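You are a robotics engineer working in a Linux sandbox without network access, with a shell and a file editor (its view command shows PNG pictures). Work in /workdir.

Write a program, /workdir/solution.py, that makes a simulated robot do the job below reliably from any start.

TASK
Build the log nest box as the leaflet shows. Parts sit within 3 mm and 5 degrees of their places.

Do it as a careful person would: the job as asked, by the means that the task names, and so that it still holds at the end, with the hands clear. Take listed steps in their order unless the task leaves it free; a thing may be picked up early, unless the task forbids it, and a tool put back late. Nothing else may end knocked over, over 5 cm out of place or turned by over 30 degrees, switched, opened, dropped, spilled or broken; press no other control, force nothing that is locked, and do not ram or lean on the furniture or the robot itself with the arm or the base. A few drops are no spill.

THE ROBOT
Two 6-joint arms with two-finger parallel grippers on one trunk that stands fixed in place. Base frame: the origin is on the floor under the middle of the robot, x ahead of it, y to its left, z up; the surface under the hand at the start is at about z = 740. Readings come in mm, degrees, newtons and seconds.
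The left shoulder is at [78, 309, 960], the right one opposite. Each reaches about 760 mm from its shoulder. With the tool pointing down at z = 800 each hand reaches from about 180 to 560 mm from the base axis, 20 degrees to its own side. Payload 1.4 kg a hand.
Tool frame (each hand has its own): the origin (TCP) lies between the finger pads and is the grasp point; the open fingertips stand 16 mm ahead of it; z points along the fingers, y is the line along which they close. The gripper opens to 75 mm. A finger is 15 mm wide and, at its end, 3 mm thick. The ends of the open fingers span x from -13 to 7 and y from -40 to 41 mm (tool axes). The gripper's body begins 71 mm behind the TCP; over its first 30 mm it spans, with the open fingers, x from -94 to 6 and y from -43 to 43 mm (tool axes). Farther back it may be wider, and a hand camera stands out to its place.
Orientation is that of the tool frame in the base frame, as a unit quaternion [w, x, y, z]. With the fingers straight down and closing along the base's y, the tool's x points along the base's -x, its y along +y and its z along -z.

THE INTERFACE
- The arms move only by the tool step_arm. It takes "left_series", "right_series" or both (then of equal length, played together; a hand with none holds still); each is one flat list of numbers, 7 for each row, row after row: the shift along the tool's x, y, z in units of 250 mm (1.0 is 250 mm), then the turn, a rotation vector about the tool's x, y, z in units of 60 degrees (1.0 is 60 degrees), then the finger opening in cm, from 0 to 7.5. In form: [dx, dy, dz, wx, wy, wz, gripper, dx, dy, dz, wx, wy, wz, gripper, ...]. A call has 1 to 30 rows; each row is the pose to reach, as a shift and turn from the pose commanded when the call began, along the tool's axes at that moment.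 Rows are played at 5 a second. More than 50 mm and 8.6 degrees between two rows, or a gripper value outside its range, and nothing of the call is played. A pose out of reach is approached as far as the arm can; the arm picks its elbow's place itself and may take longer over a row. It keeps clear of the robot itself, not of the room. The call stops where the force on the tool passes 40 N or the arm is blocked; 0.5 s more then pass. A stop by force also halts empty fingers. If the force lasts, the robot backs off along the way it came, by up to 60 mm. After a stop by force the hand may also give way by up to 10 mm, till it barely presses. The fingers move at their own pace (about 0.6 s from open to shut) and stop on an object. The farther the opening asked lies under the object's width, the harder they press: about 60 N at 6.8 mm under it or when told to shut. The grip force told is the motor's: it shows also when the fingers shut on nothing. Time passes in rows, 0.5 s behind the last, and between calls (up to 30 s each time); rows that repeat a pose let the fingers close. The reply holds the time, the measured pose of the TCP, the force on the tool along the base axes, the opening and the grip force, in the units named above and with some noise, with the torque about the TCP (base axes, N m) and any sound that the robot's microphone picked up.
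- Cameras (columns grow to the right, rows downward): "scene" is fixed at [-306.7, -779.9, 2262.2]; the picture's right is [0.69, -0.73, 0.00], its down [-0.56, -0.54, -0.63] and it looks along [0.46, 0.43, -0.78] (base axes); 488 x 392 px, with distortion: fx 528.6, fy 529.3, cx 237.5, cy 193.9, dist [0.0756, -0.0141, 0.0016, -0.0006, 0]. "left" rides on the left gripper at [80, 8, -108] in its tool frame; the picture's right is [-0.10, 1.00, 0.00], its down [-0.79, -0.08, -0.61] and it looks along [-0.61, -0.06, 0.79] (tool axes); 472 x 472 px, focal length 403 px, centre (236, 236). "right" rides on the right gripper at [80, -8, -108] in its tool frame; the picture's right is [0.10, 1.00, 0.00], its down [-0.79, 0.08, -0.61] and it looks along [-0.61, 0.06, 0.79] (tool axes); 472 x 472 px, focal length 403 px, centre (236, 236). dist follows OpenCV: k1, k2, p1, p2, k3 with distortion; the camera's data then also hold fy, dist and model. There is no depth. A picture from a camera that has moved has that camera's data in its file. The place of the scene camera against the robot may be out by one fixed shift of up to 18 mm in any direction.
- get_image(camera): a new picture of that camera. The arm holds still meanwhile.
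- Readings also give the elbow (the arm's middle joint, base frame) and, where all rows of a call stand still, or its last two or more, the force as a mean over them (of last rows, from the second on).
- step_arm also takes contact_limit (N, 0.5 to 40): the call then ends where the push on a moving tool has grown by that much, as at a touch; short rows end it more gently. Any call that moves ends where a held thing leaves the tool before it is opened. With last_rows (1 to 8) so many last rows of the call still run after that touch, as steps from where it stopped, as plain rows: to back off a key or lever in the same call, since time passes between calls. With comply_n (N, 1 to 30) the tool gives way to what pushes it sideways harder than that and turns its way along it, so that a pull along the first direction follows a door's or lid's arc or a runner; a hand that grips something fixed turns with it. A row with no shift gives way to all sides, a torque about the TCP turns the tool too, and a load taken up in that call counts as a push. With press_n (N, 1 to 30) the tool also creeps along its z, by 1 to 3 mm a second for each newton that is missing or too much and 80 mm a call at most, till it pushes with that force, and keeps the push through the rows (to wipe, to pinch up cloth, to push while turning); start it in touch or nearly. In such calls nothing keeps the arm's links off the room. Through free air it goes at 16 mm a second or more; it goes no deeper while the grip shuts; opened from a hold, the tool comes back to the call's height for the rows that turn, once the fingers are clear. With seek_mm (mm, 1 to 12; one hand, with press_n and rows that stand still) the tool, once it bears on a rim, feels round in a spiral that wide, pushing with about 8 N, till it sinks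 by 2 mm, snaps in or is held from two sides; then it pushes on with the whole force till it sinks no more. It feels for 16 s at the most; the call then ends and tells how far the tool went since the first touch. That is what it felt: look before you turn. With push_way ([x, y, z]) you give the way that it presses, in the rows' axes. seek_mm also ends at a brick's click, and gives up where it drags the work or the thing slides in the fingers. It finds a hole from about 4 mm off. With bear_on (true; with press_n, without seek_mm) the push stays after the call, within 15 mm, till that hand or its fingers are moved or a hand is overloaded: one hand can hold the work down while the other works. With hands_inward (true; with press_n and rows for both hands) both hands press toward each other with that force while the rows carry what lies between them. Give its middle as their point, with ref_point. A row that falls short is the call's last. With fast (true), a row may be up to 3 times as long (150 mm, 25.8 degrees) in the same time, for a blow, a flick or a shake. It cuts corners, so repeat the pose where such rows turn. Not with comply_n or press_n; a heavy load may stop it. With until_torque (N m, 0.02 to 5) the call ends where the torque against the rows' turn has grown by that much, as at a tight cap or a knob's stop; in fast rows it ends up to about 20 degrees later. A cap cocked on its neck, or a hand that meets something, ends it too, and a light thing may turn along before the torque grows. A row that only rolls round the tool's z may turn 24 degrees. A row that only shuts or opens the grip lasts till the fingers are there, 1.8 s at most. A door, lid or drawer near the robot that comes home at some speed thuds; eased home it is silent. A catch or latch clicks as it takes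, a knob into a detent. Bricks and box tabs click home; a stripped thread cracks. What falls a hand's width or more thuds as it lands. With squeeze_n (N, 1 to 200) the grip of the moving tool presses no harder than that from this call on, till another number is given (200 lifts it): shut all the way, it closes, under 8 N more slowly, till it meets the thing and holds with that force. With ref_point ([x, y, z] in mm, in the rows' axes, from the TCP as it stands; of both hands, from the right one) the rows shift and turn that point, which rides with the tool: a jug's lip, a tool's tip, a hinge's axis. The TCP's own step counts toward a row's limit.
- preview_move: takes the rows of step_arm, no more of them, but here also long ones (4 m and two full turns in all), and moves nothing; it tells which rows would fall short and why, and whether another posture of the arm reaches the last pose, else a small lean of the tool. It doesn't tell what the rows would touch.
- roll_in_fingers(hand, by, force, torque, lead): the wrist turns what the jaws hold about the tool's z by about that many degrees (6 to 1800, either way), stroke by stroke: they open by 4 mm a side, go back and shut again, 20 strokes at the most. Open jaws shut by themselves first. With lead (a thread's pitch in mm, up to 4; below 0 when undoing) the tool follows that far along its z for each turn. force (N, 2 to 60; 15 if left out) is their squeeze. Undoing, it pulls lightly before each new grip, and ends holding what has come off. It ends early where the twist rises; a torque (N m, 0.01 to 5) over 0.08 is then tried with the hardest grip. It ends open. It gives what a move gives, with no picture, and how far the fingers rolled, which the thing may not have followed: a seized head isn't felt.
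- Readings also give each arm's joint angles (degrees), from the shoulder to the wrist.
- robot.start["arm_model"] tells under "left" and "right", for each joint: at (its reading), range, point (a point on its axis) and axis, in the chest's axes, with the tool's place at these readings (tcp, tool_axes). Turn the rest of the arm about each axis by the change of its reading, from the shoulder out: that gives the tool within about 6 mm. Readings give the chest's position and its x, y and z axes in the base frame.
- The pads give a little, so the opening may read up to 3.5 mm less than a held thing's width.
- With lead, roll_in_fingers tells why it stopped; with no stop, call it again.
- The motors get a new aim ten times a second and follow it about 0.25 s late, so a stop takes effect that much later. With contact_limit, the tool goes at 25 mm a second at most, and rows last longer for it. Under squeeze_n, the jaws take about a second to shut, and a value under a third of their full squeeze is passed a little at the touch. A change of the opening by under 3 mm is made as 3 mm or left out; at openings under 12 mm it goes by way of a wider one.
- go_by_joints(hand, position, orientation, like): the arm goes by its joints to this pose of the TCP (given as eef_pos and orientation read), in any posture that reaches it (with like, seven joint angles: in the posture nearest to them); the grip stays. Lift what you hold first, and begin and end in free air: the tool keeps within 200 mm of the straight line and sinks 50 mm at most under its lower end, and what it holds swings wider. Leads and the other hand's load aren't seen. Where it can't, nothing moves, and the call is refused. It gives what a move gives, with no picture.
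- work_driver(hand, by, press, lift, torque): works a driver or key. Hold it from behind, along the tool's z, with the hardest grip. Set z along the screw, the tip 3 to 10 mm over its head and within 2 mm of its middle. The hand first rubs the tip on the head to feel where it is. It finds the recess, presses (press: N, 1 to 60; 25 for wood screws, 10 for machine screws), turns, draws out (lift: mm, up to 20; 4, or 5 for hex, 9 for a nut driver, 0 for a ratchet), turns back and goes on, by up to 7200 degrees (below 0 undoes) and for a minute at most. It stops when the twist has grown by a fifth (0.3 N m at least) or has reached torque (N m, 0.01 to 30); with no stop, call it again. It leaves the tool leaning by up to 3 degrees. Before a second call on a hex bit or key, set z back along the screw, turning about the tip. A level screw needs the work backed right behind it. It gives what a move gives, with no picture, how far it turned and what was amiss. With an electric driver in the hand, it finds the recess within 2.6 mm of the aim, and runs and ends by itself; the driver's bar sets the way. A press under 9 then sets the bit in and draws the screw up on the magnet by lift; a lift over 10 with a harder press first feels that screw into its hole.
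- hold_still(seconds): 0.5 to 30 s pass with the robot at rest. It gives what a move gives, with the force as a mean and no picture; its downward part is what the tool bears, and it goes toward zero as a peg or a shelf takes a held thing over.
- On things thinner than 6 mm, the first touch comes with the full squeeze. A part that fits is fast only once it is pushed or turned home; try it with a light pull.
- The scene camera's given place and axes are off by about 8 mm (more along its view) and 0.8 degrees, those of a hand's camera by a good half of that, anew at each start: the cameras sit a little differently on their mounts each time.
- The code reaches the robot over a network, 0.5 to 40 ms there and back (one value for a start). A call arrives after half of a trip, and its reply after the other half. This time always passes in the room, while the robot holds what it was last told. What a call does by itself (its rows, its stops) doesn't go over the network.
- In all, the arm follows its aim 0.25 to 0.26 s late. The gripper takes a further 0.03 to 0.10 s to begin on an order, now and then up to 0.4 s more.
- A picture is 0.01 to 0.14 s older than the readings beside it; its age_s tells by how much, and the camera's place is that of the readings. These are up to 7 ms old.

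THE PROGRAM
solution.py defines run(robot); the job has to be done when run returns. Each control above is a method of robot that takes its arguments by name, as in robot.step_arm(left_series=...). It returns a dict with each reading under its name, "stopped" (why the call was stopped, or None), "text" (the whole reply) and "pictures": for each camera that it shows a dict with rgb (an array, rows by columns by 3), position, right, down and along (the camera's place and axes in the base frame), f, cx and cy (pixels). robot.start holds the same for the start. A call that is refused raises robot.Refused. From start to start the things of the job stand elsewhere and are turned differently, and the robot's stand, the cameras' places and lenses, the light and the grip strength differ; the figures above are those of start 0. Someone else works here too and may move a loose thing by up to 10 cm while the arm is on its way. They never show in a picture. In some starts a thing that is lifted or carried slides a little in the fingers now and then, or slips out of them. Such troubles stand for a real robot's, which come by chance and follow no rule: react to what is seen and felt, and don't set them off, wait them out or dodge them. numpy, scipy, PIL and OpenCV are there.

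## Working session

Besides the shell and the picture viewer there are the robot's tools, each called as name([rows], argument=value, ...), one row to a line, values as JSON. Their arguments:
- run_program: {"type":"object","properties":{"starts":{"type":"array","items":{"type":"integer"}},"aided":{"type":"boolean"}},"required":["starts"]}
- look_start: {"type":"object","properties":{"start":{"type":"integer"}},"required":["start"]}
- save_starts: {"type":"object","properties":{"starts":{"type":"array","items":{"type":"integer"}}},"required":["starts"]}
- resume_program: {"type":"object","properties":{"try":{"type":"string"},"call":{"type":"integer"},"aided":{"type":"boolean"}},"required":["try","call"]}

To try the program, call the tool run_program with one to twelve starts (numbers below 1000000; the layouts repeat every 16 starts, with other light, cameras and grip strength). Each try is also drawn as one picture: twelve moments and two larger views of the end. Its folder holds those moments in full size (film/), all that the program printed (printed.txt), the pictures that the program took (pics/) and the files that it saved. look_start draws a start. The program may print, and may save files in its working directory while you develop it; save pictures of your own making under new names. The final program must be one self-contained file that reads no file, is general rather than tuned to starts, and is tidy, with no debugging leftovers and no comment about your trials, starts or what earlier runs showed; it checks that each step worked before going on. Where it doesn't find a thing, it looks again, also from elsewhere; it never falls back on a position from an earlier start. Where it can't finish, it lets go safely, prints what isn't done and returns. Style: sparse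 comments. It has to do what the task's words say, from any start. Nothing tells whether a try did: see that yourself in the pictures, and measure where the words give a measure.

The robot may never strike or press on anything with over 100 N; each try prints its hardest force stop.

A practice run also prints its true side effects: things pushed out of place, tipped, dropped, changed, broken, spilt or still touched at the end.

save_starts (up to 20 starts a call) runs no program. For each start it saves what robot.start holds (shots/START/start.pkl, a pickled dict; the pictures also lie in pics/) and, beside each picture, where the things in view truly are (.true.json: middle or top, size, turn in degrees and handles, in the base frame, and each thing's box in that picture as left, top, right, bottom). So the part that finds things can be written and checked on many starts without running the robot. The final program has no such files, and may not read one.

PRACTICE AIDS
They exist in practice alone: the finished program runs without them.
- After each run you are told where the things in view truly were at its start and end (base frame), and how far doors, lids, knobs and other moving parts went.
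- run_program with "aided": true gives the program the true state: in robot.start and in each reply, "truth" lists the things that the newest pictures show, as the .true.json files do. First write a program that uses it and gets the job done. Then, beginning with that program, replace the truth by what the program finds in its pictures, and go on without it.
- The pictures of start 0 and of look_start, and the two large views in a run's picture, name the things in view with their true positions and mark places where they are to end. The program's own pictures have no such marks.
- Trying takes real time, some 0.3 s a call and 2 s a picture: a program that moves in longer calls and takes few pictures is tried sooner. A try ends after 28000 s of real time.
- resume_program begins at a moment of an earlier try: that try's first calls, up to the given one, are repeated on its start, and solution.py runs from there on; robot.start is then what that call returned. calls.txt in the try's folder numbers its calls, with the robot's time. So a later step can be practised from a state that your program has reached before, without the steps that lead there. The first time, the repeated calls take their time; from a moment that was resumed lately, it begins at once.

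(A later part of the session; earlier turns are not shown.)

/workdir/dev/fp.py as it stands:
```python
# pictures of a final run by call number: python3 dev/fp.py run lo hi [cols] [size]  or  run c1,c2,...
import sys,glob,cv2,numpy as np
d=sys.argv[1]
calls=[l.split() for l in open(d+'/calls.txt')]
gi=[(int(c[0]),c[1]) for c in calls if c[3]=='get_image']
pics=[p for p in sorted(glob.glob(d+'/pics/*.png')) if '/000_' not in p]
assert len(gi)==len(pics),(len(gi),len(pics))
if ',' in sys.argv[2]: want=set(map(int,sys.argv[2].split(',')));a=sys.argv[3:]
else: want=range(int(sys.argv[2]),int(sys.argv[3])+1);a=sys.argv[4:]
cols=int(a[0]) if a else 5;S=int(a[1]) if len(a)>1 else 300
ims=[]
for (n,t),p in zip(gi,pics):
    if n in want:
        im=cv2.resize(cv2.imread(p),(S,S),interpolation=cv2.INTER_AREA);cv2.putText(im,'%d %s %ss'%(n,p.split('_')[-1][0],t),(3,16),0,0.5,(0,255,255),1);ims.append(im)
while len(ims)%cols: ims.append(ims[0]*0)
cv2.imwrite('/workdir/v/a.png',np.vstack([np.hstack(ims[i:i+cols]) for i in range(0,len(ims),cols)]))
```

```bash
cd /workdir; sed -n 195,353p runs/021_start112/notes.txt | cut -c1-210
```

```text
349 TRIAL short 6 1 above [ 1.4  0.1 -0.7  1.4 -0.3 -0.6] felt [-0.   0.9  7.9 -0.   1.2  7. ]
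352 above [ 0.7 -0.9 16.2  0.7 -0.8 16.3] roll -0.3 q 0.86/0.80 264 None
353 felt [-1.1  2.8  7.8 -1.1  2.8  7.1] roll 1.4 q 0.86/0.80 264 None
354 down [-0.1  3.6  8.5 -0.1  3.5  7.8] roll 1.4 q 0.82/0.78 258 None
357 above [-1.1 -1.2 26.  -1.1 -1.4 25.5] roll 0.7 q 0.84/0.79 287 None
359 above [ 0.3 -0.5 22.3  0.3 -0.6 22.2] roll 0.6 q 0.85/0.75 290 None
360 felt [-1.2  0.3  0.7 -1.2  0.   0.3] roll 0.3 q 0.85/0.75 290 None
361 down [-0.2  0.6  0.7 -0.2  0.4  0.7] roll 0.4 q 0.83/0.86 243 None
364 locate 0.19 0.55 [-9.7 -5.6 -7.1  1.5 -0.9 -1.1]
364 released [-0.7  0.7  0.1 -0.7  0.9  0.1] roll 0.8 q 0.89/0.80 218 None
364 sits? short log 5 [-0.7  0.8  0.1 -0.7  0.9  0.1] roll 0.8 q 0.80 218
364 checkpoint t=3148 cpu=58 clock=728
364 --- short log 6 plans 1 ('right', array([ 475.6, -454.5,  754. ]), 0.7)
366 approach short miss [-10.2  -6.2  -7.8   1.8  -0.9  -0.9] seen 356 q 0.92 0.99
368 approach short miss [-1.2 -0.9 -0.5 -0.2 -0.1 -0.3] seen 330 q 0.89 0.97
369 at grasp [-0.8  0.2  1.4 -0.1 -0.2 -0.3]
370 pinch width 17.0 tilt 0 pitch 15
372 in hand [-0.   0.1 -0.1 -0.1  0.1  0.2] seen 312 q 0.92 w 17.0
374 hover [ 1.2 -1.2 36.4  1.2 -1.6 36.3] roll -0.0 q 0.61/0.86 298 None
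376 locate 0.33 0.30 [ 2.1  0.6  1.2  0.  -1.9  0.2]
377 TRIAL short -2 1 above [ 0.2  0.  -1.1  0.2  0.5 -1.5] felt [ 0.5 -2.4  7.2  0.5 -2.5  7.4]
381 TRIAL short 0 2 above [-0.5  0.5 -1.  -0.5  0.7 -0.9] felt [ 0.6 -1.1  3.7  0.6 -1.2  4.1]
384 above [-1.9  1.6 18.5 -1.9  1.  18.2] roll -0.2 q 0.57/0.84 281 None
385 felt [-1.7 -1.3  4.1 -1.7 -1.6  4.1] roll -0.5 q 0.57/0.84 281 None
386 locate 0.34 0.28 [ 1.7 -0.6 -1.4 -1.  -1.  -1. ]
386 down [-1.7 -1.3  4.1 -1.7 -1.6  4.1] roll -0.5 q 0.47/0.86 263 None
389 locate 0.35 0.30 [ 3.2  0.5 -2.3 -0.  -0.8 -0.1]
389 above [-1.3  1.7 18.2 -1.3  1.4 18.3] roll 0.0 q 0.56/0.86 279 None
390 felt [-1.2 -0.4  4.3 -1.2 -0.1  4.7] roll -0.4 q 0.56/0.86 279 None
391 locate 0.32 0.37 [-0.2  1.3  0.8  0.4 -0.8  0. ]
391 down [-1.2 -0.4  4.3 -1.2 -0.1  4.7] roll -0.4 q 0.49/0.87 263 None
396 locate 0.34 0.33 [ 1.9  1.4  0.2  0.2 -0.6 -0.2]
397 above [-3.3  3.8 17.8 -3.3  3.1 17.8] roll -0.2 q 0.55/0.85 67 W 0.69
398 felt [-1.2  0.1  4.3 -1.2  0.   4.4] roll -0.3 q 0.55/0.85 67 W 0.69
399 locate 0.34 0.37 [-0.1  0.6  0.3 -0.1 -0.7 -0.1]
400 down [-1.   0.4  4.2 -1.   0.6  4.8] roll -0.3 q 0.65/0.88 64 W 0.70
404 above [-0.3  0.2 19.1 -0.3  0.2 19.3] roll 0.1 q 0.64/0.78 68 W 0.75
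405 felt [-0.7 -1.2  3.8 -0.7 -1.1  3.4] roll -0.6 q 0.64/0.78 68 W 0.75
406 locate 0.33 0.33 [ 0.6  0.2 -0.5 -0.2 -0.2 -0.5]
407 down [-0.8 -1.2  3.5 -0.8 -1.1  3.1] roll -0.6 q 0.47/0.87 67 W 0.69
411 above [-1.8  2.7 19.  -1.8  2.7 18.6] roll -0.3 q 0.54/0.81 67 W 0.72
412 felt [-0.6 -0.8  4.2 -0.6 -1.   5. ] roll -0.4 q 0.54/0.81 67 W 0.72
413 locate 0.32 0.33 [ 2.5  1.8 -1.7 -0.3 -1.2 -0.6]
414 down [-0.9 -0.2  3.7 -0.9 -0.4  4.2] roll -0.4 q 0.46/0.94 66 W 0.72
422 set down short True [ 465.8 -204.7  754. ] q 0.88 wish False
422 checkpoint t=3868 cpu=71 clock=840
422 --- short log 6 plans 1 ('right', array([ 465.8, -204.7,  754. ]), 0.7)
424 approach short miss [ 1.6 -0.   0.1  0.1  0.3 -0.2] seen 310 q 0.94 0.81
425 at grasp [ 1.4  0.1  0.6  0.1  0.1 -0.2]
426 pinch width 17.0 tilt 0 pitch 15
428 in hand [ 0.1  0.1 -0.2 -0.1  0.   0.1] seen 320 q 0.90 w 17.0
430 hover [ 1.3 -0.7 35.4  1.3 -2.3 35. ] roll -0.3 q 0.59/0.86 296 None
432 above [-1.2  1.6 20.5 -1.2  1.7 20.8] roll -0.1 q 0.56/0.83 285 None
433 felt [-0.4 -0.9  4.  -0.4 -0.8  4.5] roll -0.5 q 0.56/0.83 285 None
434 locate 0.31 0.30 [ 2.1  2.2 -0.5  1.  -0.9  0. ]
434 down [-0.4 -0.9  4.  -0.4 -0.8  4.5] roll -0.5 q 0.45/0.87 262 None
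437 above [-2.2  1.8 17.1 -2.2  1.6 16.7] roll -0.2 q 0.54/0.85 282 None
438 felt [-1.3  0.5  4.1 -1.3  0.3  4.1] roll -0.4 q 0.54/0.85 282 None
439 down [-1.3  0.5  4.1 -1.3  0.3  4.1] roll -0.4 q 0.50/0.84 264 None
445 above [-3.8  5.4 17.3 -3.8  5.5 17.1] roll 0.3 q 0.58/0.79 118 W 0.81
446 felt [-1.4  0.4  4.1 -1.4  0.3  3.5] roll -0.1 q 0.58/0.79 118 W 0.81
447 locate 0.32 0.36 [ 2.9 -0.4 -4.  -0.8 -0.2 -0.9]
448 down [-0.7  0.   4.5 -0.7 -0.1  3.9] roll -0.1 q 0.46/0.86 101 W 0.86
451 locate 0.34 0.37 [ 2.6 -2.2 -0.1 -0.8 -1.1 -1. ]
452 above [-0.3  1.6 18.  -0.3  1.4 17.6] roll 0.4 q 0.53/0.81 118 W 0.82
453 felt [ 3.8 -1.5  4.9  3.8 -1.5  6.9] roll -0.4 q 0.53/0.81 118 W 0.82
454 locate 0.33 0.29 [ 4.5  0.5 -2.4 -0.4 -1.3 -0.7]
455 down [ 3.6 -1.4  5.1  3.6 -1.2  7.2] roll -0.4 q 0.46/0.79 103 W 0.84
459 above [-1.8  2.9 17.9 -1.8  2.2 17.9] roll 0.1 q 0.56/0.81 117 W 0.82
460 felt [-2.3 -0.6  4.4 -2.3 -0.9  4. ] roll -0.7 q 0.56/0.81 117 W 0.82
461 locate 0.33 0.34 [ 2.3  0.2 -3.7 -0.9 -0.4 -0.6]
462 down [-1.3 -0.3  4.9 -1.3 -0.7  4.6] roll -0.7 q 0.51/0.87 101 W 0.84
470 set down short True [ 466.6 -194.7  754. ] q 0.85 wish False
470 checkpoint t=4355 cpu=84 clock=923
472 follow long 0.32 0.41 [ 0.3  0.  -0.2  0.6 -0.2 -0.5] [ 0.3  4.6 -3.   1.1  0.1  0.1]
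472 sits? long log 5 [-0.4  4.7 -2.5 -0.4  6.8 -2.4] roll 1.4 q 0.73 249
474 sits? long log 5 [-0.4  5.3 -2.6 -0.5  7.  -2.4] roll 1.5 q 0.73 167
474 ! not seated long log 5 True
474 checkpoint t=4371 cpu=85 clock=928
476 relocate short [513.6  28.1 839.7] ('left', 0, 1.3)
478 resync False [-0.1  0.2 -2.7  1.4  0.2 -0.1]
481 approach short miss [-1.1 -0.1  2.  -0.  -0.1 -0.2] seen 216 q 0.33 0.62
482 at grasp [-1.1 -1.5 -4.2  0.2 -0.  -0.1]
483 at grasp [ 1.1 -0.2 -2.   0.1  0.  -0.1]
484 pinch width 0.0 tilt 0 pitch 21
487 follow long 0.32 0.35 [-0.2  0.1 -0.   0.2 -0.   0. ] [-0.9  0.3  0.3  1.9  0.2  0.4]
487 checkpoint t=4444 cpu=87 clock=950
490 follow long 0.07 0.27 [ 0.  0. -0. -0. -0. -0.] [ 0.5 -5.8 -3.5  1.3  0.3 -0.2]
490 search ['short', 'roof'] 4 leads 222 cells
492 follow long 0.21 0.37 [-0.2 -2.   3.6  1.3  0.2  0.3] [-0.8  4.9  1.6 -3.8  1.1  0.2]
492 search ['short', 'roof'] 5 leads 183 cells
494 search ['short', 'roof'] 6 leads 171 cells
497 follow long 0.27 0.34 [ 0.4  0.   0.4  0.3 -0.  -0. ] [1.4 0.8 1.3 5.2 0.5 0.8]
497 search ['short', 'roof'] 6 leads 145 cells
499 search ['short', 'roof'] 5 leads 132 cells
501 follow long 0.29 0.35 [-0.4  0.4 -0.5 -0.6 -0.6 -0.6] [-2.2  0.2 -3.5 -4.   0.2 -0.4]
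501 checkpoint t=4545 cpu=94 clock=978
501 --- long log 5 plans 1 ('right', array([453.6, -30.8, 821.7]), 0.5)
504 approach long miss [ 1.  -1.4  0.5 -1.5  0.6  0.8] seen 290 q 0.49 0.74
505 at grasp [ 3.2  0.3  2.   0.1  0.2 -0.3]
506 at grasp [ 1.4 -0.4  0.8  0.3  0.3 -0.1]
507 pinch width 26.6 tilt 0 pitch 15
510 checkpoint t=4606 cpu=97 clock=994
510 --- long log 5 plans 1 ('left', array([452.9, -33.6, 822.8]), 0.6)
513 follow long 0.15 0.20 [-0.3 -0.3 -0.3  0.2  0.1 -0.1] [ 1.1 -0.6  1.2  0.3 -0.4 -0.2]
513 approach long miss [ 0.4 -0.4 -0.2  0.4  0.1 -0.3] seen 228 q 0.36 0.77
514 at grasp [ 1.7  0.4  2.5  0.2  0.3 -0.1]
515 at grasp [2.  0.  2.6 0.2 0.3 0. ]
516 pinch width 26.6 tilt 0 pitch 15
519 checkpoint t=4687 cpu=99 clock=1011
521 follow long 0.26 0.31 [-0.6 -0.  -0.4 -0.   0.1  0. ] [ 2.1 -1.7  2.6 -1.5 -1.   1.9]
521 relocate long [453.  -34.4 823.3] ('left', 0, 1.8)
523 approach long miss [ 2.9 -0.5  0.7 -0.1 -0.1  0.3] seen 210 q 0.35 0.73
524 at grasp [ 3.2  0.5  1.9 -0.1  0.4  0.3]
525 at grasp [2.7 0.1 1.5 0.  0.2 0.2]
526 pinch width 26.6 tilt 0 pitch 27
529 checkpoint t=4762 cpu=103 clock=1029
532 follow long 0.29 0.34 [ 0.1 -0.1  0.  -0.  -0.  -0. ] [-3.7  1.6  1.9 -1.8 -0.9  0.8]
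532 relocate long [448.9 -28.2 823.3] ('left', 0, 2.0)
535 follow long 0.24 0.30 [-0.2 -0.2 -0.  -0.   0.  -0.1] [-1.9 -0.2  1.4  0.2 -0.2 -0.1]
535 approach long miss [ 1.5 -0.8  1.   0.4  0.6 -0.2] seen 225 q 0.31 0.69
536 at grasp [ 1.4  1.6  2.1  0.   0.2 -0.2]
537 pinch width 26.8 tilt 0 pitch 15
540 checkpoint t=4843 cpu=105 clock=1051
543 relocate long [451.1 -26.3 825.2] ('right', 0, 2.2)
545 approach long miss [ 0.4 -0.4 -0.2  0.7 -0.2 -0.2] seen 223 q 0.33 0.79
546 at grasp [ 1.3 -0.1  1.9  0.3  0.1 -0.1]
547 pinch width 26.8 tilt 0 pitch 27
550 checkpoint t=4906 cpu=107 clock=1068
552 follow long 0.19 0.31 [-0.3  0.   0.   0.1 -0.1  0. ] [-1.   1.7 -1.4 -2.9 -0.6 -0.5]
552 relocate long [450.4 -26.3 824.2] ('right', 0, 2.2)
554 follow long 0.19 0.31 [-1.6 -1.9 -2.   0.4 -0.2  0.3] [-1.1 -0.9  0.2  3.5  0.2  0.8]
554 approach long miss [ 1.6  3.  -2.4  2.9  0.3 -1.7] seen 274 q 0.34 0.72
556 approach long miss [ 1.1 -0.1  2.5  0.3  0.3  0. ] seen 263 q 0.32 0.78
557 at grasp [ 0.9  0.   2.   0.2  0.4 -0.1]
558 pinch width 26.8 tilt 0 pitch 15
561 checkpoint t=4961 cpu=109 clock=1083
563 follow long 0.25 0.35 [-0.4  0.  -0.6  0.1  0.2 -0. ] [-0.4  3.9  4.7 -7.1  0.2 -0. ]
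563 relocate long [450.8 -28.9 828.5] ('left', 0, 2.6)
566 follow long 0.11 0.17 [-0.1 -0.5 -0.6  0.3 -0.5  0.5] [ 0.8  2.  -1.5 -2.2 -1.5  0.2]
566 approach long miss [ 2.2  2.5 -2.  -1.   1.3  0.9] seen 225 q 0.31 0.61
567 at grasp [ 2.6 -1.7  1.5 -0.3  0.3  0.4]
568 at grasp [ 1.6 -0.3  1.6 -0.2  0.   0.2]
569 pinch width 26.8 tilt 0 pitch 27
572 checkpoint t=5037 cpu=111 clock=1103
574 follow long 0.24 0.35 [-2.7  0.2 -1.3 -0.3  0.8  0.2] [-3.3 -2.3 -1.4  2.   0.9 -1.5]
574 relocate long [452.1 -27.8 827.5] ('right', 0, 2.6)
577 approach long miss [ 0.8 -0.2 -1.3 -0.6 -0.1 -0.3] seen 170 q 0.23 0.76
578 at grasp [ 1.5 -1.6  2.  -0.1  0.2 -0.2]
579 pinch width 26.8 tilt 0 pitch 27
582 follow long 0.22 0.25 [ 1.  -0.8 -0.2  0.1 -0.2  0.7] [-1.9 -1.9 -1.3 -3.  -0.9 -2. ]
582 checkpoint t=5101 cpu=113 clock=1121
584 follow long 0.31 0.50 [-0.5 -0.   0.   0.1  0.1  0. ] [-1.8  4.1 -3.2 -0.1  1.8 -0.1]
584 relocate long [452.3 -31.3 823. ] ('right', 0, 2.6)
586 approach long miss [-0.2  1.6 -2.  -0.4  0.5  0.2] seen 270 q 0.52 0.71
587 at grasp [ 0.2 -0.6  1.4 -0.2 -0.   0. ]
588 pinch width 26.6 tilt 0 pitch 15
591 checkpoint t=5154 cpu=115 clock=1135
591 GiveUp: the long log 5 could not be seated 
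```

```bash
cd /workdir; sed -n 254,380p runs/021_start127/notes.txt | cut -c1-200 | grep -v TRIAL
```

```text
429 checkpoint t=3744 cpu=103 clock=875
429 --- long log 7 plans 0
429 relocate long [718.3 324.  754. ] ('left', 34, 15.5)
432 approach long miss [ 0.8 -2.9  1.6  0.2  0.2 -0.1] seen 311 q 0.94 0.93
433 at grasp [-1.3 -3.1  2.7  0.8  0.5 -0.1]
433 INJECT push long [718.1 324.2 754. ]
439 checkpoint t=3804 cpu=105 clock=893
439 --- long log 7 plans 0
439 relocate long [720.1 114.6 753.7] ('left', 40, 17.6)
441 approach long miss [ 1.7 -3.4  1.8  0.1  0.4 -0.2] seen 305 q 0.97 0.97
442 at grasp [-1.2 -2.9  1.5  0.8  0.3  0.1]
442 INJECT push long [720.1 114.6 753.7]
448 checkpoint t=3846 cpu=107 clock=905
448 search ['long'] 5 leads 187 cells
450 stand up long 90 [698.6 323.1 749. ] [36, 36] [None, None]
450 relocate long [698.6 323.1 749. ] []
452 approach long miss [ 0.6 -2.4  0.   0.5  0.1 -0.1] seen 340 q 0.88 0.92
453 at grasp [-1.3 -4.2  1.7  0.8 -0.   0.1]
457 slid long False [508.3 315.1 749. ] 95.17075548185692 goal [494.8 314.9] 95.34043352899023 34
457 checkpoint t=3932 cpu=118 clock=931
457 search ['long'] 4 leads 166 cells
459 search ['long'] 3 leads 123 cells
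461 stand up long 90 [692.5 322.4 749. ] [36, 36] [None, None]
461 relocate long [692.5 322.4 749. ] []
463 approach long miss [ 0.8  1.2 -1.4 -0.3  0.1 -0.3] seen 321 q 0.90 0.91
464 at grasp [-0.1 -4.4  1.6  0.7  0.2 -0.1]
468 slid long False [510.2 314.4 749. ] 100.06474019730719 goal [488.8 313.2] 100.10747850396848 34
468 checkpoint t=4032 cpu=130 clock=960
468 stand up long 90 [696.  115.1 749. ] [36, 36] [None, None]
468 relocate long [696.  115.1 749. ] []
470 approach long miss [ 0.9 -1.5 -1.2  0.4  0.2 -0.4] seen 221 q 0.94 0.95
471 at grasp [-1.6 -4.1  1.8  0.7  0.3  0. ]
475 slid long False [629.8 237.  749. ] 86.44581070839801 goal [614.6 238.6] 86.6817755693169 46
475 checkpoint t=4102 cpu=141 clock=980
475 search ['long'] 3 leads 195 cells
477 stand up long 90 [532.7 315.1 749. ] [36, 36] [0.1, None]
479 approach long miss [-0.4  0.3 -0.1 -0.2 -0.5 -0.3] seen 267 q 0.84 0.91
480 at grasp [-1.3  1.5  2.8 -0.4  0.1 -0.2]
481 at grasp [-0.7  2.9  1.5 -0.3 -0.1  0. ]
482 pinch width 26.5 tilt 0 pitch 15
484 in hand [ 0.2  0.6 -0.2  0.7  0.7  0.2] seen 343 q 0.89 w 26.5
484 hand over (array([470.1, -90.5, 925.1]), -127.56491903390895, array([42. ,  0. ,  6.8]), -1.0)
489 approach long miss [ 0.9  1.   1.6 -0.2  0.1 -0.3] seen 187 q 0.85 0.80
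490 at grasp [ 1.   0.1  1.4 -0.1  0.4  0.2]
491 pinch width 17.2 tilt 0 pitch 27
494 handed [-27.5   0.1  39.4] q 0.78 w 17.2
501 set down long True [ 455.8 -294.9  754. ] q 0.95 wish True
501 checkpoint t=4356 cpu=154 clock=1044
501 stand up long 90 [694.1 119.9 749. ] [36, 36] [None, None]
501 relocate long [694.1 119.9 749. ] []
504 approach long miss [ 1.   0.1 -0.2  0.2  0.  -0.1] seen 189 q 0.94 0.94
505 at grasp [-1.2 -4.5  1.6  0.6  0.2  0. ]
509 slid long False [602.8 284.8 749. ] 87.31938338769672 goal [587.6 286.4] 87.62169205694093 46
509 checkpoint t=4433 cpu=164 clock=1069
509 --- long log 7 plans 1 ('right', array([ 455.8, -294.9,  754. ]), 0.6)
512 approach long miss [ 2.5  0.5  0.9 -0.   0.8 -0.1] seen 251 q 0.92 0.90
513 at grasp [ 0.3  1.   1.3 -0.  -0.1  0. ]
514 pinch width 17.2 tilt 0 pitch 15
516 in hand [-0.4 -0.  -0.3 -0.1  0.   0. ] seen 274 q 0.90 w 17.2
518 hover [ 0.8  0.8 34.9  0.8  1.3 35.4] roll -0.1 q 0.75/0.85 271 None
529 above [ 2.3  1.6 16.9  2.3  1.7 17.3] roll 0.2 q 0.69/0.88 254 None
530 felt [-0.7  0.   1.6 -0.7 -0.2  0.5] roll -0.3 q 0.69/0.88 254 None
531 down [-0.2  0.   1.7 -0.2 -0.3  0.6] roll -0.2 q 0.68/0.85 241 None
534 released [-0.3 -0.1  0.1 -0.3 -0.2  0.1] roll 0.0 q 0.73/0.72 228 None
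534 sits? long log 7 [-0.6  0.1  0.1 -0.6 -0.4  0.1] roll 0.0 q 0.72 228
534 checkpoint t=4742 cpu=169 clock=1124
534 search ['long'] 2 leads 135 cells
536 search ['long'] 1 leads 135 cells
539 search ['long'] 1 leads 62 cells
541 stand up long 90 [691.1 126.  749. ] [36, 36] [None, None]
541 relocate long [691.1 126.  749. ] []
543 approach long miss [ 0.6 -0.5 -0.2  0.2  0.2 -0.1] seen 218 q 0.94 0.97
544 at grasp [-1.4 -3.6  1.8  0.4  0.2  0.2]
548 slid long False [597.6 290.9 749. ] -92.04487541438222 goal [611.3 290.7] -91.93176445774131 46
548 checkpoint t=4856 cpu=181 clock=1156
548 search ['long'] 1 leads 132 cells
550 stand up long 90 [688.1 132.3 749. ] [36, 36] [None, None]
550 relocate long [688.1 132.3 749. ] []
552 approach long miss [-0.4 -6.3  0.2  0.9  0.1  0.3] seen 238 q 0.98 0.98
554 approach long miss [-0.6  0.9  0.2 -0.3 -0.1 -0.1] seen 189 q 0.94 0.97
555 at grasp [-2.9 -1.2  1.4 -0.1 -0.   0.1]
559 slid long False [593.4 295.1 749. ] 88.31426870216718 goal [578.9 297.1] 88.60201352989556 46
559 checkpoint t=4955 cpu=192 clock=1182
559 search ['long'] 1 leads 130 cells
561 stand up long 90 [686.7 135.7 749. ] [36, 36] [None, None]
561 relocate long [686.7 135.7 749. ] []
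563 approach long miss [-1.9  4.1 -1.5 -0.5  0.1 -0.1] seen 188 q 0.94 0.95
564 at grasp [-0.1 -1.7  1.6  0.1 -0.3  0. ]
568 slid long False [589.7 298.1 749. ] 88.53341973393407 goal [576.8 300.1] 88.7217454372962 46
568 checkpoint t=5036 cpu=202 clock=1206
568 search ['long'] 1 leads 132 cells
570 search ['long'] 1 leads 72 cells
572 stand up long 90 [684.4 141.2 749. ] [36, 36] [None, None]
572 relocate long [684.4 141.2 749. ] []
574 approach long miss [ 0.4 -0.5  0.  -0.1  0.3 -0.3] seen 217 q 0.96 0.95
575 at grasp [-2.1 -1.4  1.1  0.5  0.1  0.1]
579 slid long False [586.6 303.6 749. ] 89.28668889925228 goal [573.3 304.8] 89.13392516245078 46
579 checkpoint t=5129 cpu=213 clock=1232
579 search ['long'] 1 leads 130 cells
581 stand up long 90 [682.2 144.8 749. ] [36, 36] [None, None]
581 relocate long [682.2 144.8 749. ] []
583 approach long miss [ 0.6  1.8 -0.4 -0.1 -0.1 -0.2] seen 191 q 0.95 0.97
584 at grasp [-1.7 -1.6  1.4  0.1  0.1 -0.1]
588 slid long False [583.6 306.2 749. ] 89.7898206997031 goal [570.3 307.7] 89.9571512110444 46
588 checkpoint t=5211 cpu=223 clock=1254
588 search ['long'] 1 leads 132 cells
590 stand up long 90 [679.9 147.6 749. ] [36, 36] [None, None]
590 relocate long [679.9 147.6 749. ] []
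592 approach long miss [-0.4  0.9  0.2  0.3 -0.5  0.1] seen 189 q 0.96 0.96
593 at grasp [-3.1 -1.6  1.5  0.3 -0.2  0.1]
597 slid long False [581.2 307.4 749. ] -89.63275598006 goal [595.5 310.3] -89.5180735871724 46
597 checkpoint t=5284 cpu=233 clock=1277
597 search ['long'] 1 leads 132 cells
599 stand up long 90 [677.8 153.  749. ] [36, 36] [None, None]
599 relocate long [677.8 153.  749. ] []
601 approach long miss [-1.8 -0.6  0.8  0.1 -0.1  0. ] seen 219 q 0.95 0.96
602 at grasp [ 0.1 -1.8  1.5  0.1  0.2  0.1]
606 slid long False [577.2 312.2 749. ] -89.89362907280372 goal [592.2 314.9] -89.33689982266336 46
606 checkpoint t=5355 cpu=243 clock=1301
606 search ['long'] 1 leads 130 cells
608 stand up long 90 [674.9 158.4 749. ] [36, 36] [None, None]
608 relocate long [674.9 158.4 749. ] []
610 approach long miss [-0.2 -0.4  1.3  0.2  0.1  0.3] seen 190 q 0.95 0.97
611 at grasp [-1.7 -0.9  1.2  0.3  0.1  0.1]
615 slid long False [515.2 259.7 749. ] -89.2013011936073 goal [529.5 262.1] -88.70621249419878 46
```

```bash
cd /workdir; sed -n 150,196p runs/021_start112/notes.txt | cut -c1-210; python3 dev/fp.py runs/021_start112 335 390 5 300
```

```text
277 sits? short log 4 [-0.5 -0.6 -0.1 -0.5 -0.9  0.1] roll -0.5 q 0.77 293
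277 checkpoint t=2251 cpu=45 clock=546
277 --- long log 5 plans 2 ('left', array([583.4, 314. , 753.9]), 1.1)
280 approach long miss [ 1.6  0.3  1.9 -0.2  0.4  0.3] seen 259 q 0.88 0.96
281 at grasp [-0.8  2.2  2.  -0.3  0.3 -0.2]
282 at grasp [-1.7 -0.5 -1.2  0.1  0.2  0. ]
283 pinch width 17.2 tilt 0 pitch 8
285 in hand [ 0.1 -0.2 -0.1 -0.3 -0.2  0.4] seen 291 q 0.81 w 17.2
287 hover [ 0.4 -1.4 33.3  0.4 -1.6 33.7] roll -0.3 q 0.82/0.82 343 None
290 TRIAL long 0 1 above [-2.4 -0.3  3.9 -2.4 -0.4  3.4] felt [-0.  -0.2  7.2 -0.  -0.2  6.8]
294 TRIAL long 4 2 above [ 1.4 -0.4 -5.1  1.4 -0.3 -4.1] felt [2.  1.3 0.5 2.  1.4 0.9]
297 above [ 2.  -1.5 16.   2.  -2.  16.1] roll -0.2 q 0.84/0.79 289 None
298 felt [-2.2  0.4  5.9 -2.2  0.3  5.2] roll 0.1 q 0.84/0.79 289 None
299 down [-0.5  1.1  6.  -0.5  0.3  5.1] roll 0.1 q 0.78/0.75 290 None
302 above [-0.6 -1.1 26.9 -0.6 -0.9 25.6] roll 0.5 q 0.84/0.86 290 None
304 above [ 3.5 -2.8 16.1  3.5 -3.1 16.9] roll -0.2 q 0.84/0.80 289 None
305 felt [-0.  -2.7  1.  -0.  -2.4  1. ] roll 0.1 q 0.84/0.80 289 None
306 down [-0.3 -0.3  0.6 -0.3  0.1  0.9] roll -0.1 q 0.83/0.78 290 None
309 follow long 0.57 0.61 [-0.6  0.5  0.   0.1 -0.1  0.2] [ 2.  -0.1  2.  -0.8 -0.2  0.1]
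309 released [-0.3 -0.1 -0.  -0.3  0.4  0.1] roll -0.3 q 0.75/0.74 314 None
309 sits? long log 5 [ 0.1 -0.4 -0.   0.1  0.1  0.1] roll -0.3 q 0.74 314
309 checkpoint t=2593 cpu=50 clock=613
309 --- long log 6 plans 1 ('left', array([435.3, 504.6, 754. ]), 0.5)
311 approach long miss [ 1.1  0.7  0.5 -0.3  0.5  0.1] seen 254 q 0.78 0.96
312 at grasp [-0.5  0.1  0.  -0.  -0.1  0.1]
313 pinch width 17.0 tilt 0 pitch 15
315 in hand [-0.3  0.   0.5 -0.   0.2  0. ] seen 294 q 0.82 w 17.0
317 hover [-0.7  0.2 34.4 -0.7  0.5 33.2] roll 0.4 q 0.81/0.80 292 None
321 TRIAL long 6 2 above [ 0.4 -0.3 -2.   0.4 -0.2 -2.2] felt [0.4 0.2 0.8 0.4 0.3 0.5]
325 TRIAL long 4 2 above [-1.   1.4 -2.4 -1.   1.4 -2.7] felt [0.9 0.4 0.5 0.9 0.5 0.3]
328 above [-0.8 -0.3 17.6 -0.9  0.3 17.2] roll -0.0 q 0.78/0.77 294 None
329 felt [ 0.8 -0.9  0.7  0.8 -1.1  1.1] roll -0.1 q 0.78/0.77 294 None
330 down [ 0.5 -0.2  0.6  0.5 -0.2  1.2] roll -0.1 q 0.81/0.74 282 None
333 follow long 0.57 0.62 [ 0.5 -0.2  0.3  0.1  0.   0. ] [-1.5  0.   1.2  0.6 -0.3  0. ]
333 released [ 0.2 -0.1  0.4  0.2 -0.1  0.3] roll 0.2 q 0.84/0.70 230 None
333 sits? long log 6 [0.2 0.5 0.4 0.2 0.6 0.3] roll 0.2 q 0.70 230
333 checkpoint t=2866 cpu=53 clock=666
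333 --- short log 5 plans 2 ('right', array([ 461.8, -382.1,  754. ]), 1.8)
336 approach short miss [ 1.5 -0.1 -0.3 -0.1  0.2 -0.1] seen 290 q 0.87 0.90
337 at grasp [ 0.9 -2.1  1.1  0.5  0.1  0.2]
338 pinch width 17.0 tilt 0 pitch 33
340 in hand [-0.8  0.1 -0.2  0.5  0.1 -0.8] seen 301 q 0.84 w 17.0
342 hover [ 0.6 -1.6 35.6  0.6 -1.6 35.5] roll -0.4 q 0.76/0.81 299 None
344 follow short 0.49 0.53 [-0.  -0.  -0.1 -0.   0.   0. ] [-0.2 -0.1 -0.2  0.   0.1  0.1]
346 TRIAL short 6 1 above [ 1.1 -1.6 -4.2  1.1 -1.3 -3.8] felt [ 0.3 -1.5  0.7  0.3 -0.9  0.4]
349 TRIAL short 6 1 above [ 1.4  0.1 -0.7  1.4 -0.3 -0.6] felt [-0.   0.9  7.9 -0.   1.2  7. ]
352 above [ 0.7 -0.9 16.2  0.7 -0.8 16.3] roll -0.3 q 0.86/0.80 264 None
```

View /workdir/v/a.png

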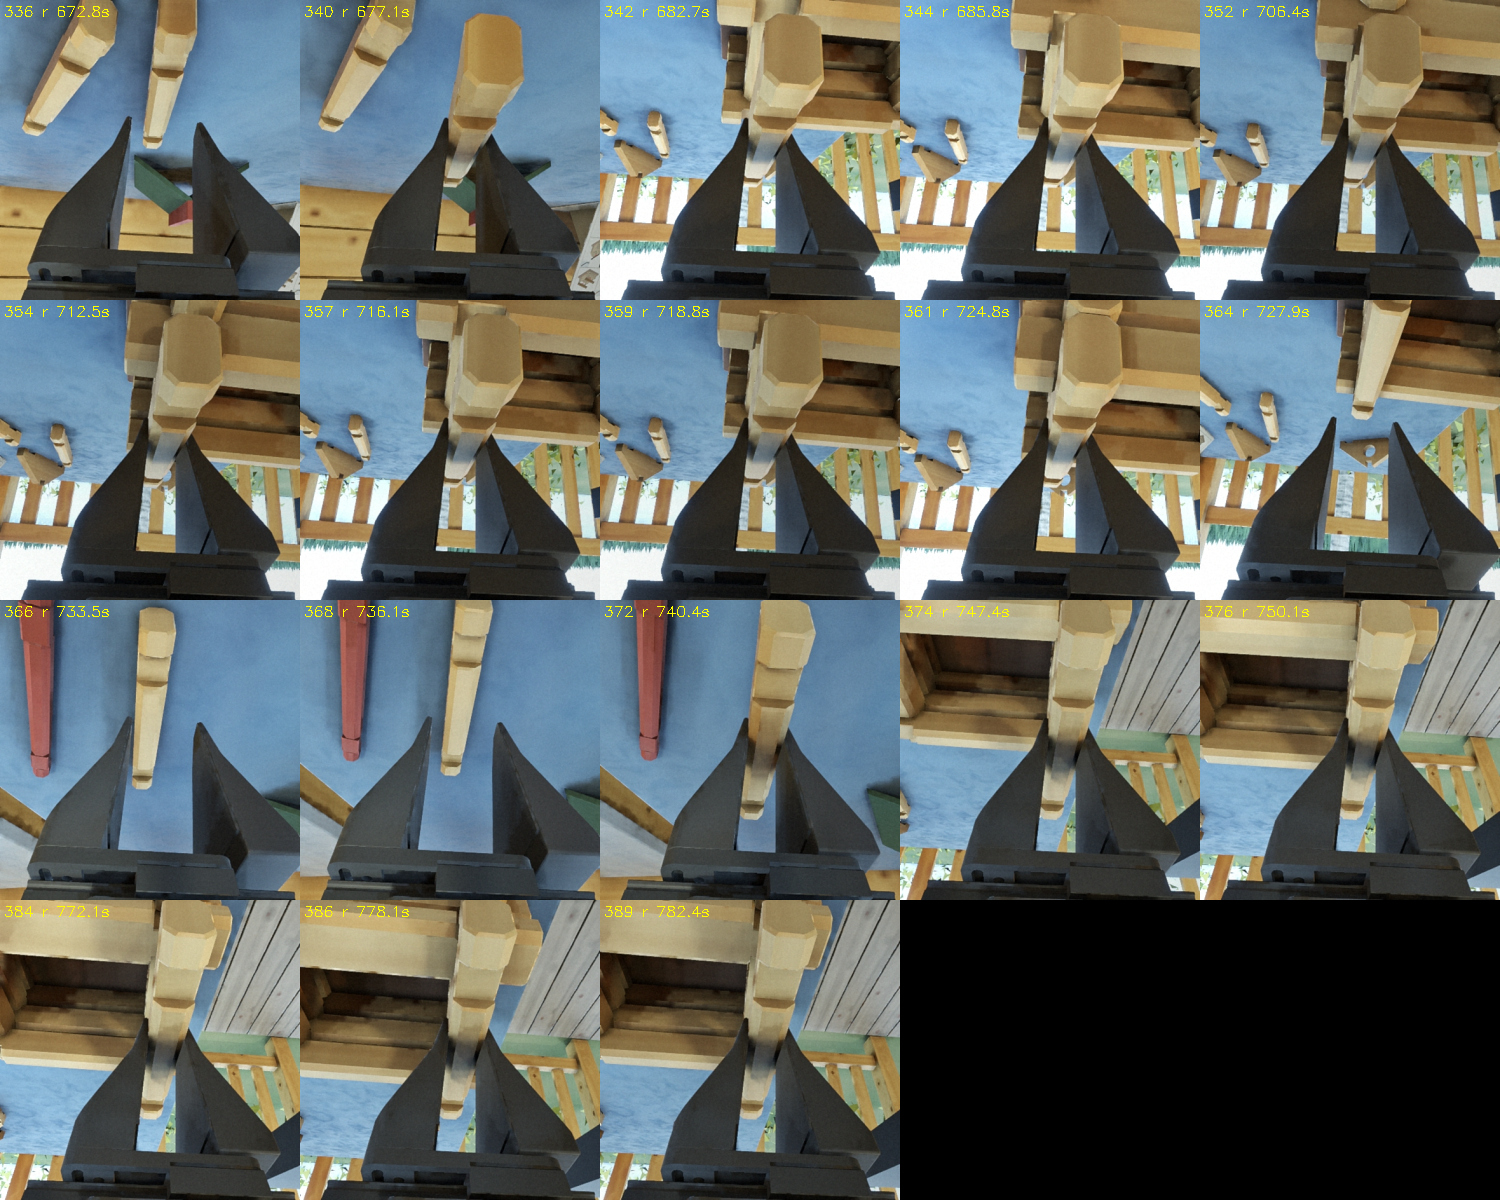

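```bash
cd /workdir; cat dev/tj.py | head -30; sed -n 360,375p runs/021_start112/calls.txt | cut -c1-250; python3 dev/tj.py runs/021_start112 358 376 452 26 110 | cut -c1-400
```

```text
# true things near a point over some calls: python3 dev/tj.py run lo hi x y [r]
import sys;sys.path.insert(0,'/workdir/dev')
from vw import *
d=sys.argv[1];lo,hi,x,y=map(int,sys.argv[2:6]);r=int(sys.argv[6]) if len(sys.argv)>6 else 100
for i,(name,kw,o) in enumerate(stream(d+'/log.pkl')):
    if i+1>hi: break
    if i+1>=lo:
        h=[k for k in SIDE if k+'_series' in kw or k in (kw.get('camera'),kw.get('hand'))][0]
        print(i+1,name[:4],h[0],np.round(o.get(h+'_eef_pos',0)),'w',o.get(h+'_gripper_width'),'F',np.round(o.get(h+'_ft_force',0)),*['%s%s y%d t%d'%(t['name'][:5],[int(c) for c in t['centre']],t['yaw'],t['tilt']) for t in o.get('truth',[]) if np.hypot(t['centre'][0]-x,t['centre'][1]-y)<r])
360 724.8 s step_arm
361 724.8 s get_image
362 726.5 s step_arm
363 727.9 s step_arm
364 727.9 s get_image
365 733.5 s step_arm
366 733.5 s get_image
367 736.1 s step_arm
368 736.1 s get_image
369 738.1 s step_arm
370 739.0 s step_arm
371 740.4 s step_arm
372 740.4 s get_image
373 747.4 s step_arm
374 747.4 s get_image
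375 750.1 s step_arm
358 step r [512.   5. 868.] w 17.0 F [3. 2. 1.] nest [447, 22, 755] y90 t0 long [447, 73, 798] y0 t0 long [447, -31, 770] y-180 t0 short[384, 21, 784] y90 t0 short[508, 21, 784] y90 t0 long [446, 73, 770] y-180 t0 long [447, -31, 798] y-180 t0 short[509, 20, 812] y90 t0 long [447, -32, 826] y-180 t0 short[385, 20, 812] y90 t0 short[508, 20, 862] y90 t0 long [446, 72, 826] y0 t0
359 get_ r 0 w None F 0 nest [447, 22, 755] y90 t0 long [447, 73, 798] y0 t0 long [447, -31, 770] y-180 t0 short[384, 21, 784] y90 t0 short[508, 21, 784] y90 t0 long [446, 73, 770] y-180 t0 long [447, -31, 798] y-180 t0 short[509, 20, 812] y90 t0 long [447, -32, 826] y-180 t0 short[385, 20, 812] y90 t0 short[508, 20, 862] y90 t0 long [446, 72, 826] y0 t0
360 step r [513.   7. 846.] w 17.0 F [5. 2. 3.] nest [447, 22, 755] y90 t0 long [447, 73, 798] y0 t0 long [447, -31, 770] y-180 t0 short[384, 21, 784] y90 t0 short[509, 21, 784] y90 t0 long [446, 73, 770] y-180 t0 long [447, -31, 798] y-180 t0 short[509, 20, 812] y90 t0 long [447, -32, 826] y-180 t0 short[385, 20, 812] y90 t0 short[510, 20, 840] y90 t0 long [447, 72, 826] y0 t0
361 get_ r 0 w None F 0 nest [447, 22, 755] y90 t0 long [447, 73, 798] y0 t0 long [447, -31, 770] y-180 t0 short[384, 21, 784] y90 t0 short[509, 21, 784] y90 t0 long [446, 73, 770] y-180 t0 long [447, -31, 798] y-180 t0 short[509, 20, 812] y90 t0 long [447, -32, 826] y-180 t0 short[385, 20, 812] y90 t0 short[510, 20, 840] y90 t0 long [447, 72, 826] y0 t0
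362 step r [513.   6. 846.] w 31.0 F [1. 0. 0.] nest [447, 22, 755] y90 t0 long [447, 73, 798] y0 t0 long [447, -31, 770] y-180 t0 short[384, 21, 784] y90 t0 short[509, 21, 784] y90 t0 long [446, 73, 770] y-180 t0 long [447, -31, 798] y-180 t0 short[509, 20, 812] y90 t0 long [447, -32, 826] y-180 t0 short[385, 20, 812] y90 t0 short[510, 21, 840] y90 t0 long [447, 72, 826] y0 t0
363 step r [513.   6. 896.] w 31.0 F [2. 1. 1.] nest [447, 22, 755] y90 t0 long [447, 73, 798] y0 t0 long [447, -31, 770] y-180 t0 short[384, 21, 784] y90 t0 short[509, 21, 784] y90 t0 long [446, 73, 770] y-180 t0 long [447, -31, 798] y-180 t0 short[509, 20, 812] y90 t0 long [447, -32, 826] y-180 t0 short[385, 20, 812] y90 t0 short[510, 21, 840] y90 t0 long [447, 72, 826] y0 t0
364 get_ r 0 w None F 0 nest [447, 22, 755] y90 t0 long [447, 73, 798] y0 t0 long [447, -31, 770] y-180 t0 short[384, 21, 784] y90 t0 short[509, 21, 784] y90 t0 long [446, 73, 770] y-180 t0 long [447, -31, 798] y-180 t0 short[509, 20, 812] y90 t0 long [447, -32, 826] y-180 t0 short[385, 20, 812] y90 t0 short[510, 21, 840] y90 t0 long [447, 72, 826] y0 t0
365 step r [ 436. -442.  801.] w 36.0 F [-1.  1.  1.] nest [447, 22, 755] y90 t0 long [447, 73, 798] y0 t0 long [447, -31, 770] y-180 t0 short[385, 21, 784] y90 t0 short[509, 21, 784] y90 t0 long [446, 73, 770] y-180 t0 long [447, -31, 798] y-180 t0 short[509, 20, 812] y90 t0 long [447, -29, 830] y-178 t59 short[385, 20, 812] y90 t0 long [447, 73, 826] y0 t0
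366 get_ r 0 w None F 0 nest [447, 22, 755] y90 t0 long [447, 73, 798] y0 t0 long [447, -31, 770] y-180 t0 short[385, 21, 784] y90 t0 short[509, 21, 784] y90 t0 long [446, 73, 770] y-180 t0 long [447, -31, 798] y-180 t0 short[509, 20, 812] y90 t0 long [447, -29, 830] y-178 t59 short[385, 20, 812] y90 t0 long [447, 73, 826] y0 t0
367 step r [ 442. -449.  810.] w 36.0 F [-0.  1. -1.] nest [447, 22, 755] y90 t0 long [447, 73, 798] y0 t0 long [447, -31, 770] y-180 t0 short[385, 21, 784] y90 t0 short[509, 21, 784] y90 t0 long [446, 73, 770] y-180 t0 long [447, -31, 798] y-180 t0 short[509, 20, 812] y90 t0 long [447, -29, 830] y-178 t59 short[385, 20, 812] y90 t0 long [447, 73, 826] y0 t0
368 get_ r 0 w None F 0 nest [447, 22, 755] y90 t0 long [447, 73, 798] y0 t0 long [447, -31, 770] y-180 t0 short[385, 21, 784] y90 t0 short[509, 21, 784] y90 t0 long [446, 73, 770] y-180 t0 long [447, -31, 798] y-180 t0 short[509, 20, 812] y90 t0 long [447, -29, 830] y-178 t59 short[385, 20, 812] y90 t0 long [447, 73, 826] y0 t0
369 step r [ 454. -454.  761.] w 36.0 F [-3.  2.  0.] nest [447, 22, 755] y90 t0 long [447, 73, 798] y0 t0 long [447, -31, 770] y-180 t0 short[385, 21, 784] y90 t0 short[509, 21, 784] y90 t0 long [446, 73, 770] y-180 t0 long [447, -31, 798] y-180 t0 short[509, 20, 812] y90 t0 long [447, -29, 830] y-178 t59 short[385, 20, 812] y90 t0 long [447, 73, 826] y0 t0
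370 step r [ 455. -454.  761.] w 17.0 F [-2.  0.  2.] nest [447, 22, 755] y90 t0 long [447, 73, 798] y0 t0 long [447, -31, 770] y-180 t0 short[385, 21, 784] y90 t0 short[509, 21, 784] y90 t0 long [446, 73, 770] y-180 t0 long [447, -31, 798] y-180 t0 short[509, 20, 812] y90 t0 long [447, -29, 830] y-178 t59 short[385, 20, 812] y90 t0 long [447, 73, 826] y0 t0
371 step r [ 446. -452.  808.] w 17.0 F [ 1.  1. -2.] nest [447, 22, 755] y90 t0 long [447, 73, 798] y0 t0 long [447, -31, 770] y-180 t0 short[385, 21, 784] y90 t0 short[509, 21, 784] y90 t0 long [446, 73, 770] y-180 t0 long [447, -31, 798] y-180 t0 short[509, 20, 812] y90 t0 long [447, -29, 830] y-178 t59 short[385, 20, 812] y90 t0 long [447, 73, 826] y0 t0
372 get_ r 0 w None F 0 nest [447, 22, 755] y90 t0 long [447, 73, 798] y0 t0 long [447, -31, 770] y-180 t0 short[385, 21, 784] y90 t0 short[509, 21, 784] y90 t0 long [446, 73, 770] y-180 t0 long [447, -31, 798] y-180 t0 short[509, 20, 812] y90 t0 long [447, -29, 830] y-178 t59 short[385, 20, 812] y90 t0 long [447, 73, 826] y0 t0
373 step r [391.   5. 884.] w 17.0 F [ 0. -1. -1.] nest [447, 22, 755] y90 t0 long [447, 73, 798] y0 t0 long [447, -31, 770] y-180 t0 short[385, 21, 784] y90 t0 short[509, 21, 784] y90 t0 long [446, 73, 770] y-180 t0 long [447, -31, 798] y-180 t0 short[509, 20, 812] y90 t0 short[387, 21, 877] y-90 t0 long [447, -29, 830] y-178 t59 short[385, 20, 812] y90 t0 long [447, 73, 826] y0 t0
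374 get_ r 0 w None F 0 nest [447, 22, 755] y90 t0 long [447, 73, 798] y0 t0 long [447, -31, 770] y-180 t0 short[385, 21, 784] y90 t0 short[509, 21, 784] y90 t0 long [446, 73, 770] y-180 t0 long [447, -31, 798] y-180 t0 short[509, 20, 812] y90 t0 short[387, 21, 877] y-90 t0 long [447, -29, 830] y-178 t59 short[385, 20, 812] y90 t0 long [447, 73, 826] y0 t0
375 step r [391.   5. 866.] w 17.0 F [3. 4. 1.] nest [447, 22, 755] y90 t0 long [447, 73, 798] y0 t0 long [447, -31, 770] y-180 t0 short[385, 21, 784] y90 t0 short[509, 21, 784] y90 t0 long [446, 73, 770] y-180 t0 long [447, -31, 798] y-180 t0 short[509, 20, 812] y90 t0 short[386, 21, 858] y-90 t0 long [447, -29, 830] y-178 t59 short[385, 20, 812] y90 t0 long [447, 73, 826] y0 t0
376 get_ r 0 w None F 0 nest [447, 22, 755] y90 t0 long [447, 73, 798] y0 t0 long [447, -31, 770] y-180 t0 short[385, 21, 784] y90 t0 short[509, 21, 784] y90 t0 long [446, 73, 770] y-180 t0 long [447, -31, 798] y-180 t0 short[509, 20, 812] y90 t0 short[386, 21, 858] y-90 t0 long [447, -29, 830] y-178 t59 short[385, 20, 812] y90 t0 long [447, 73, 826] y0 t0
```

```bash
cd /workdir; python3 dev/fp.py runs/021_start112 361 374 3 472
```

```text
(no output)
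```

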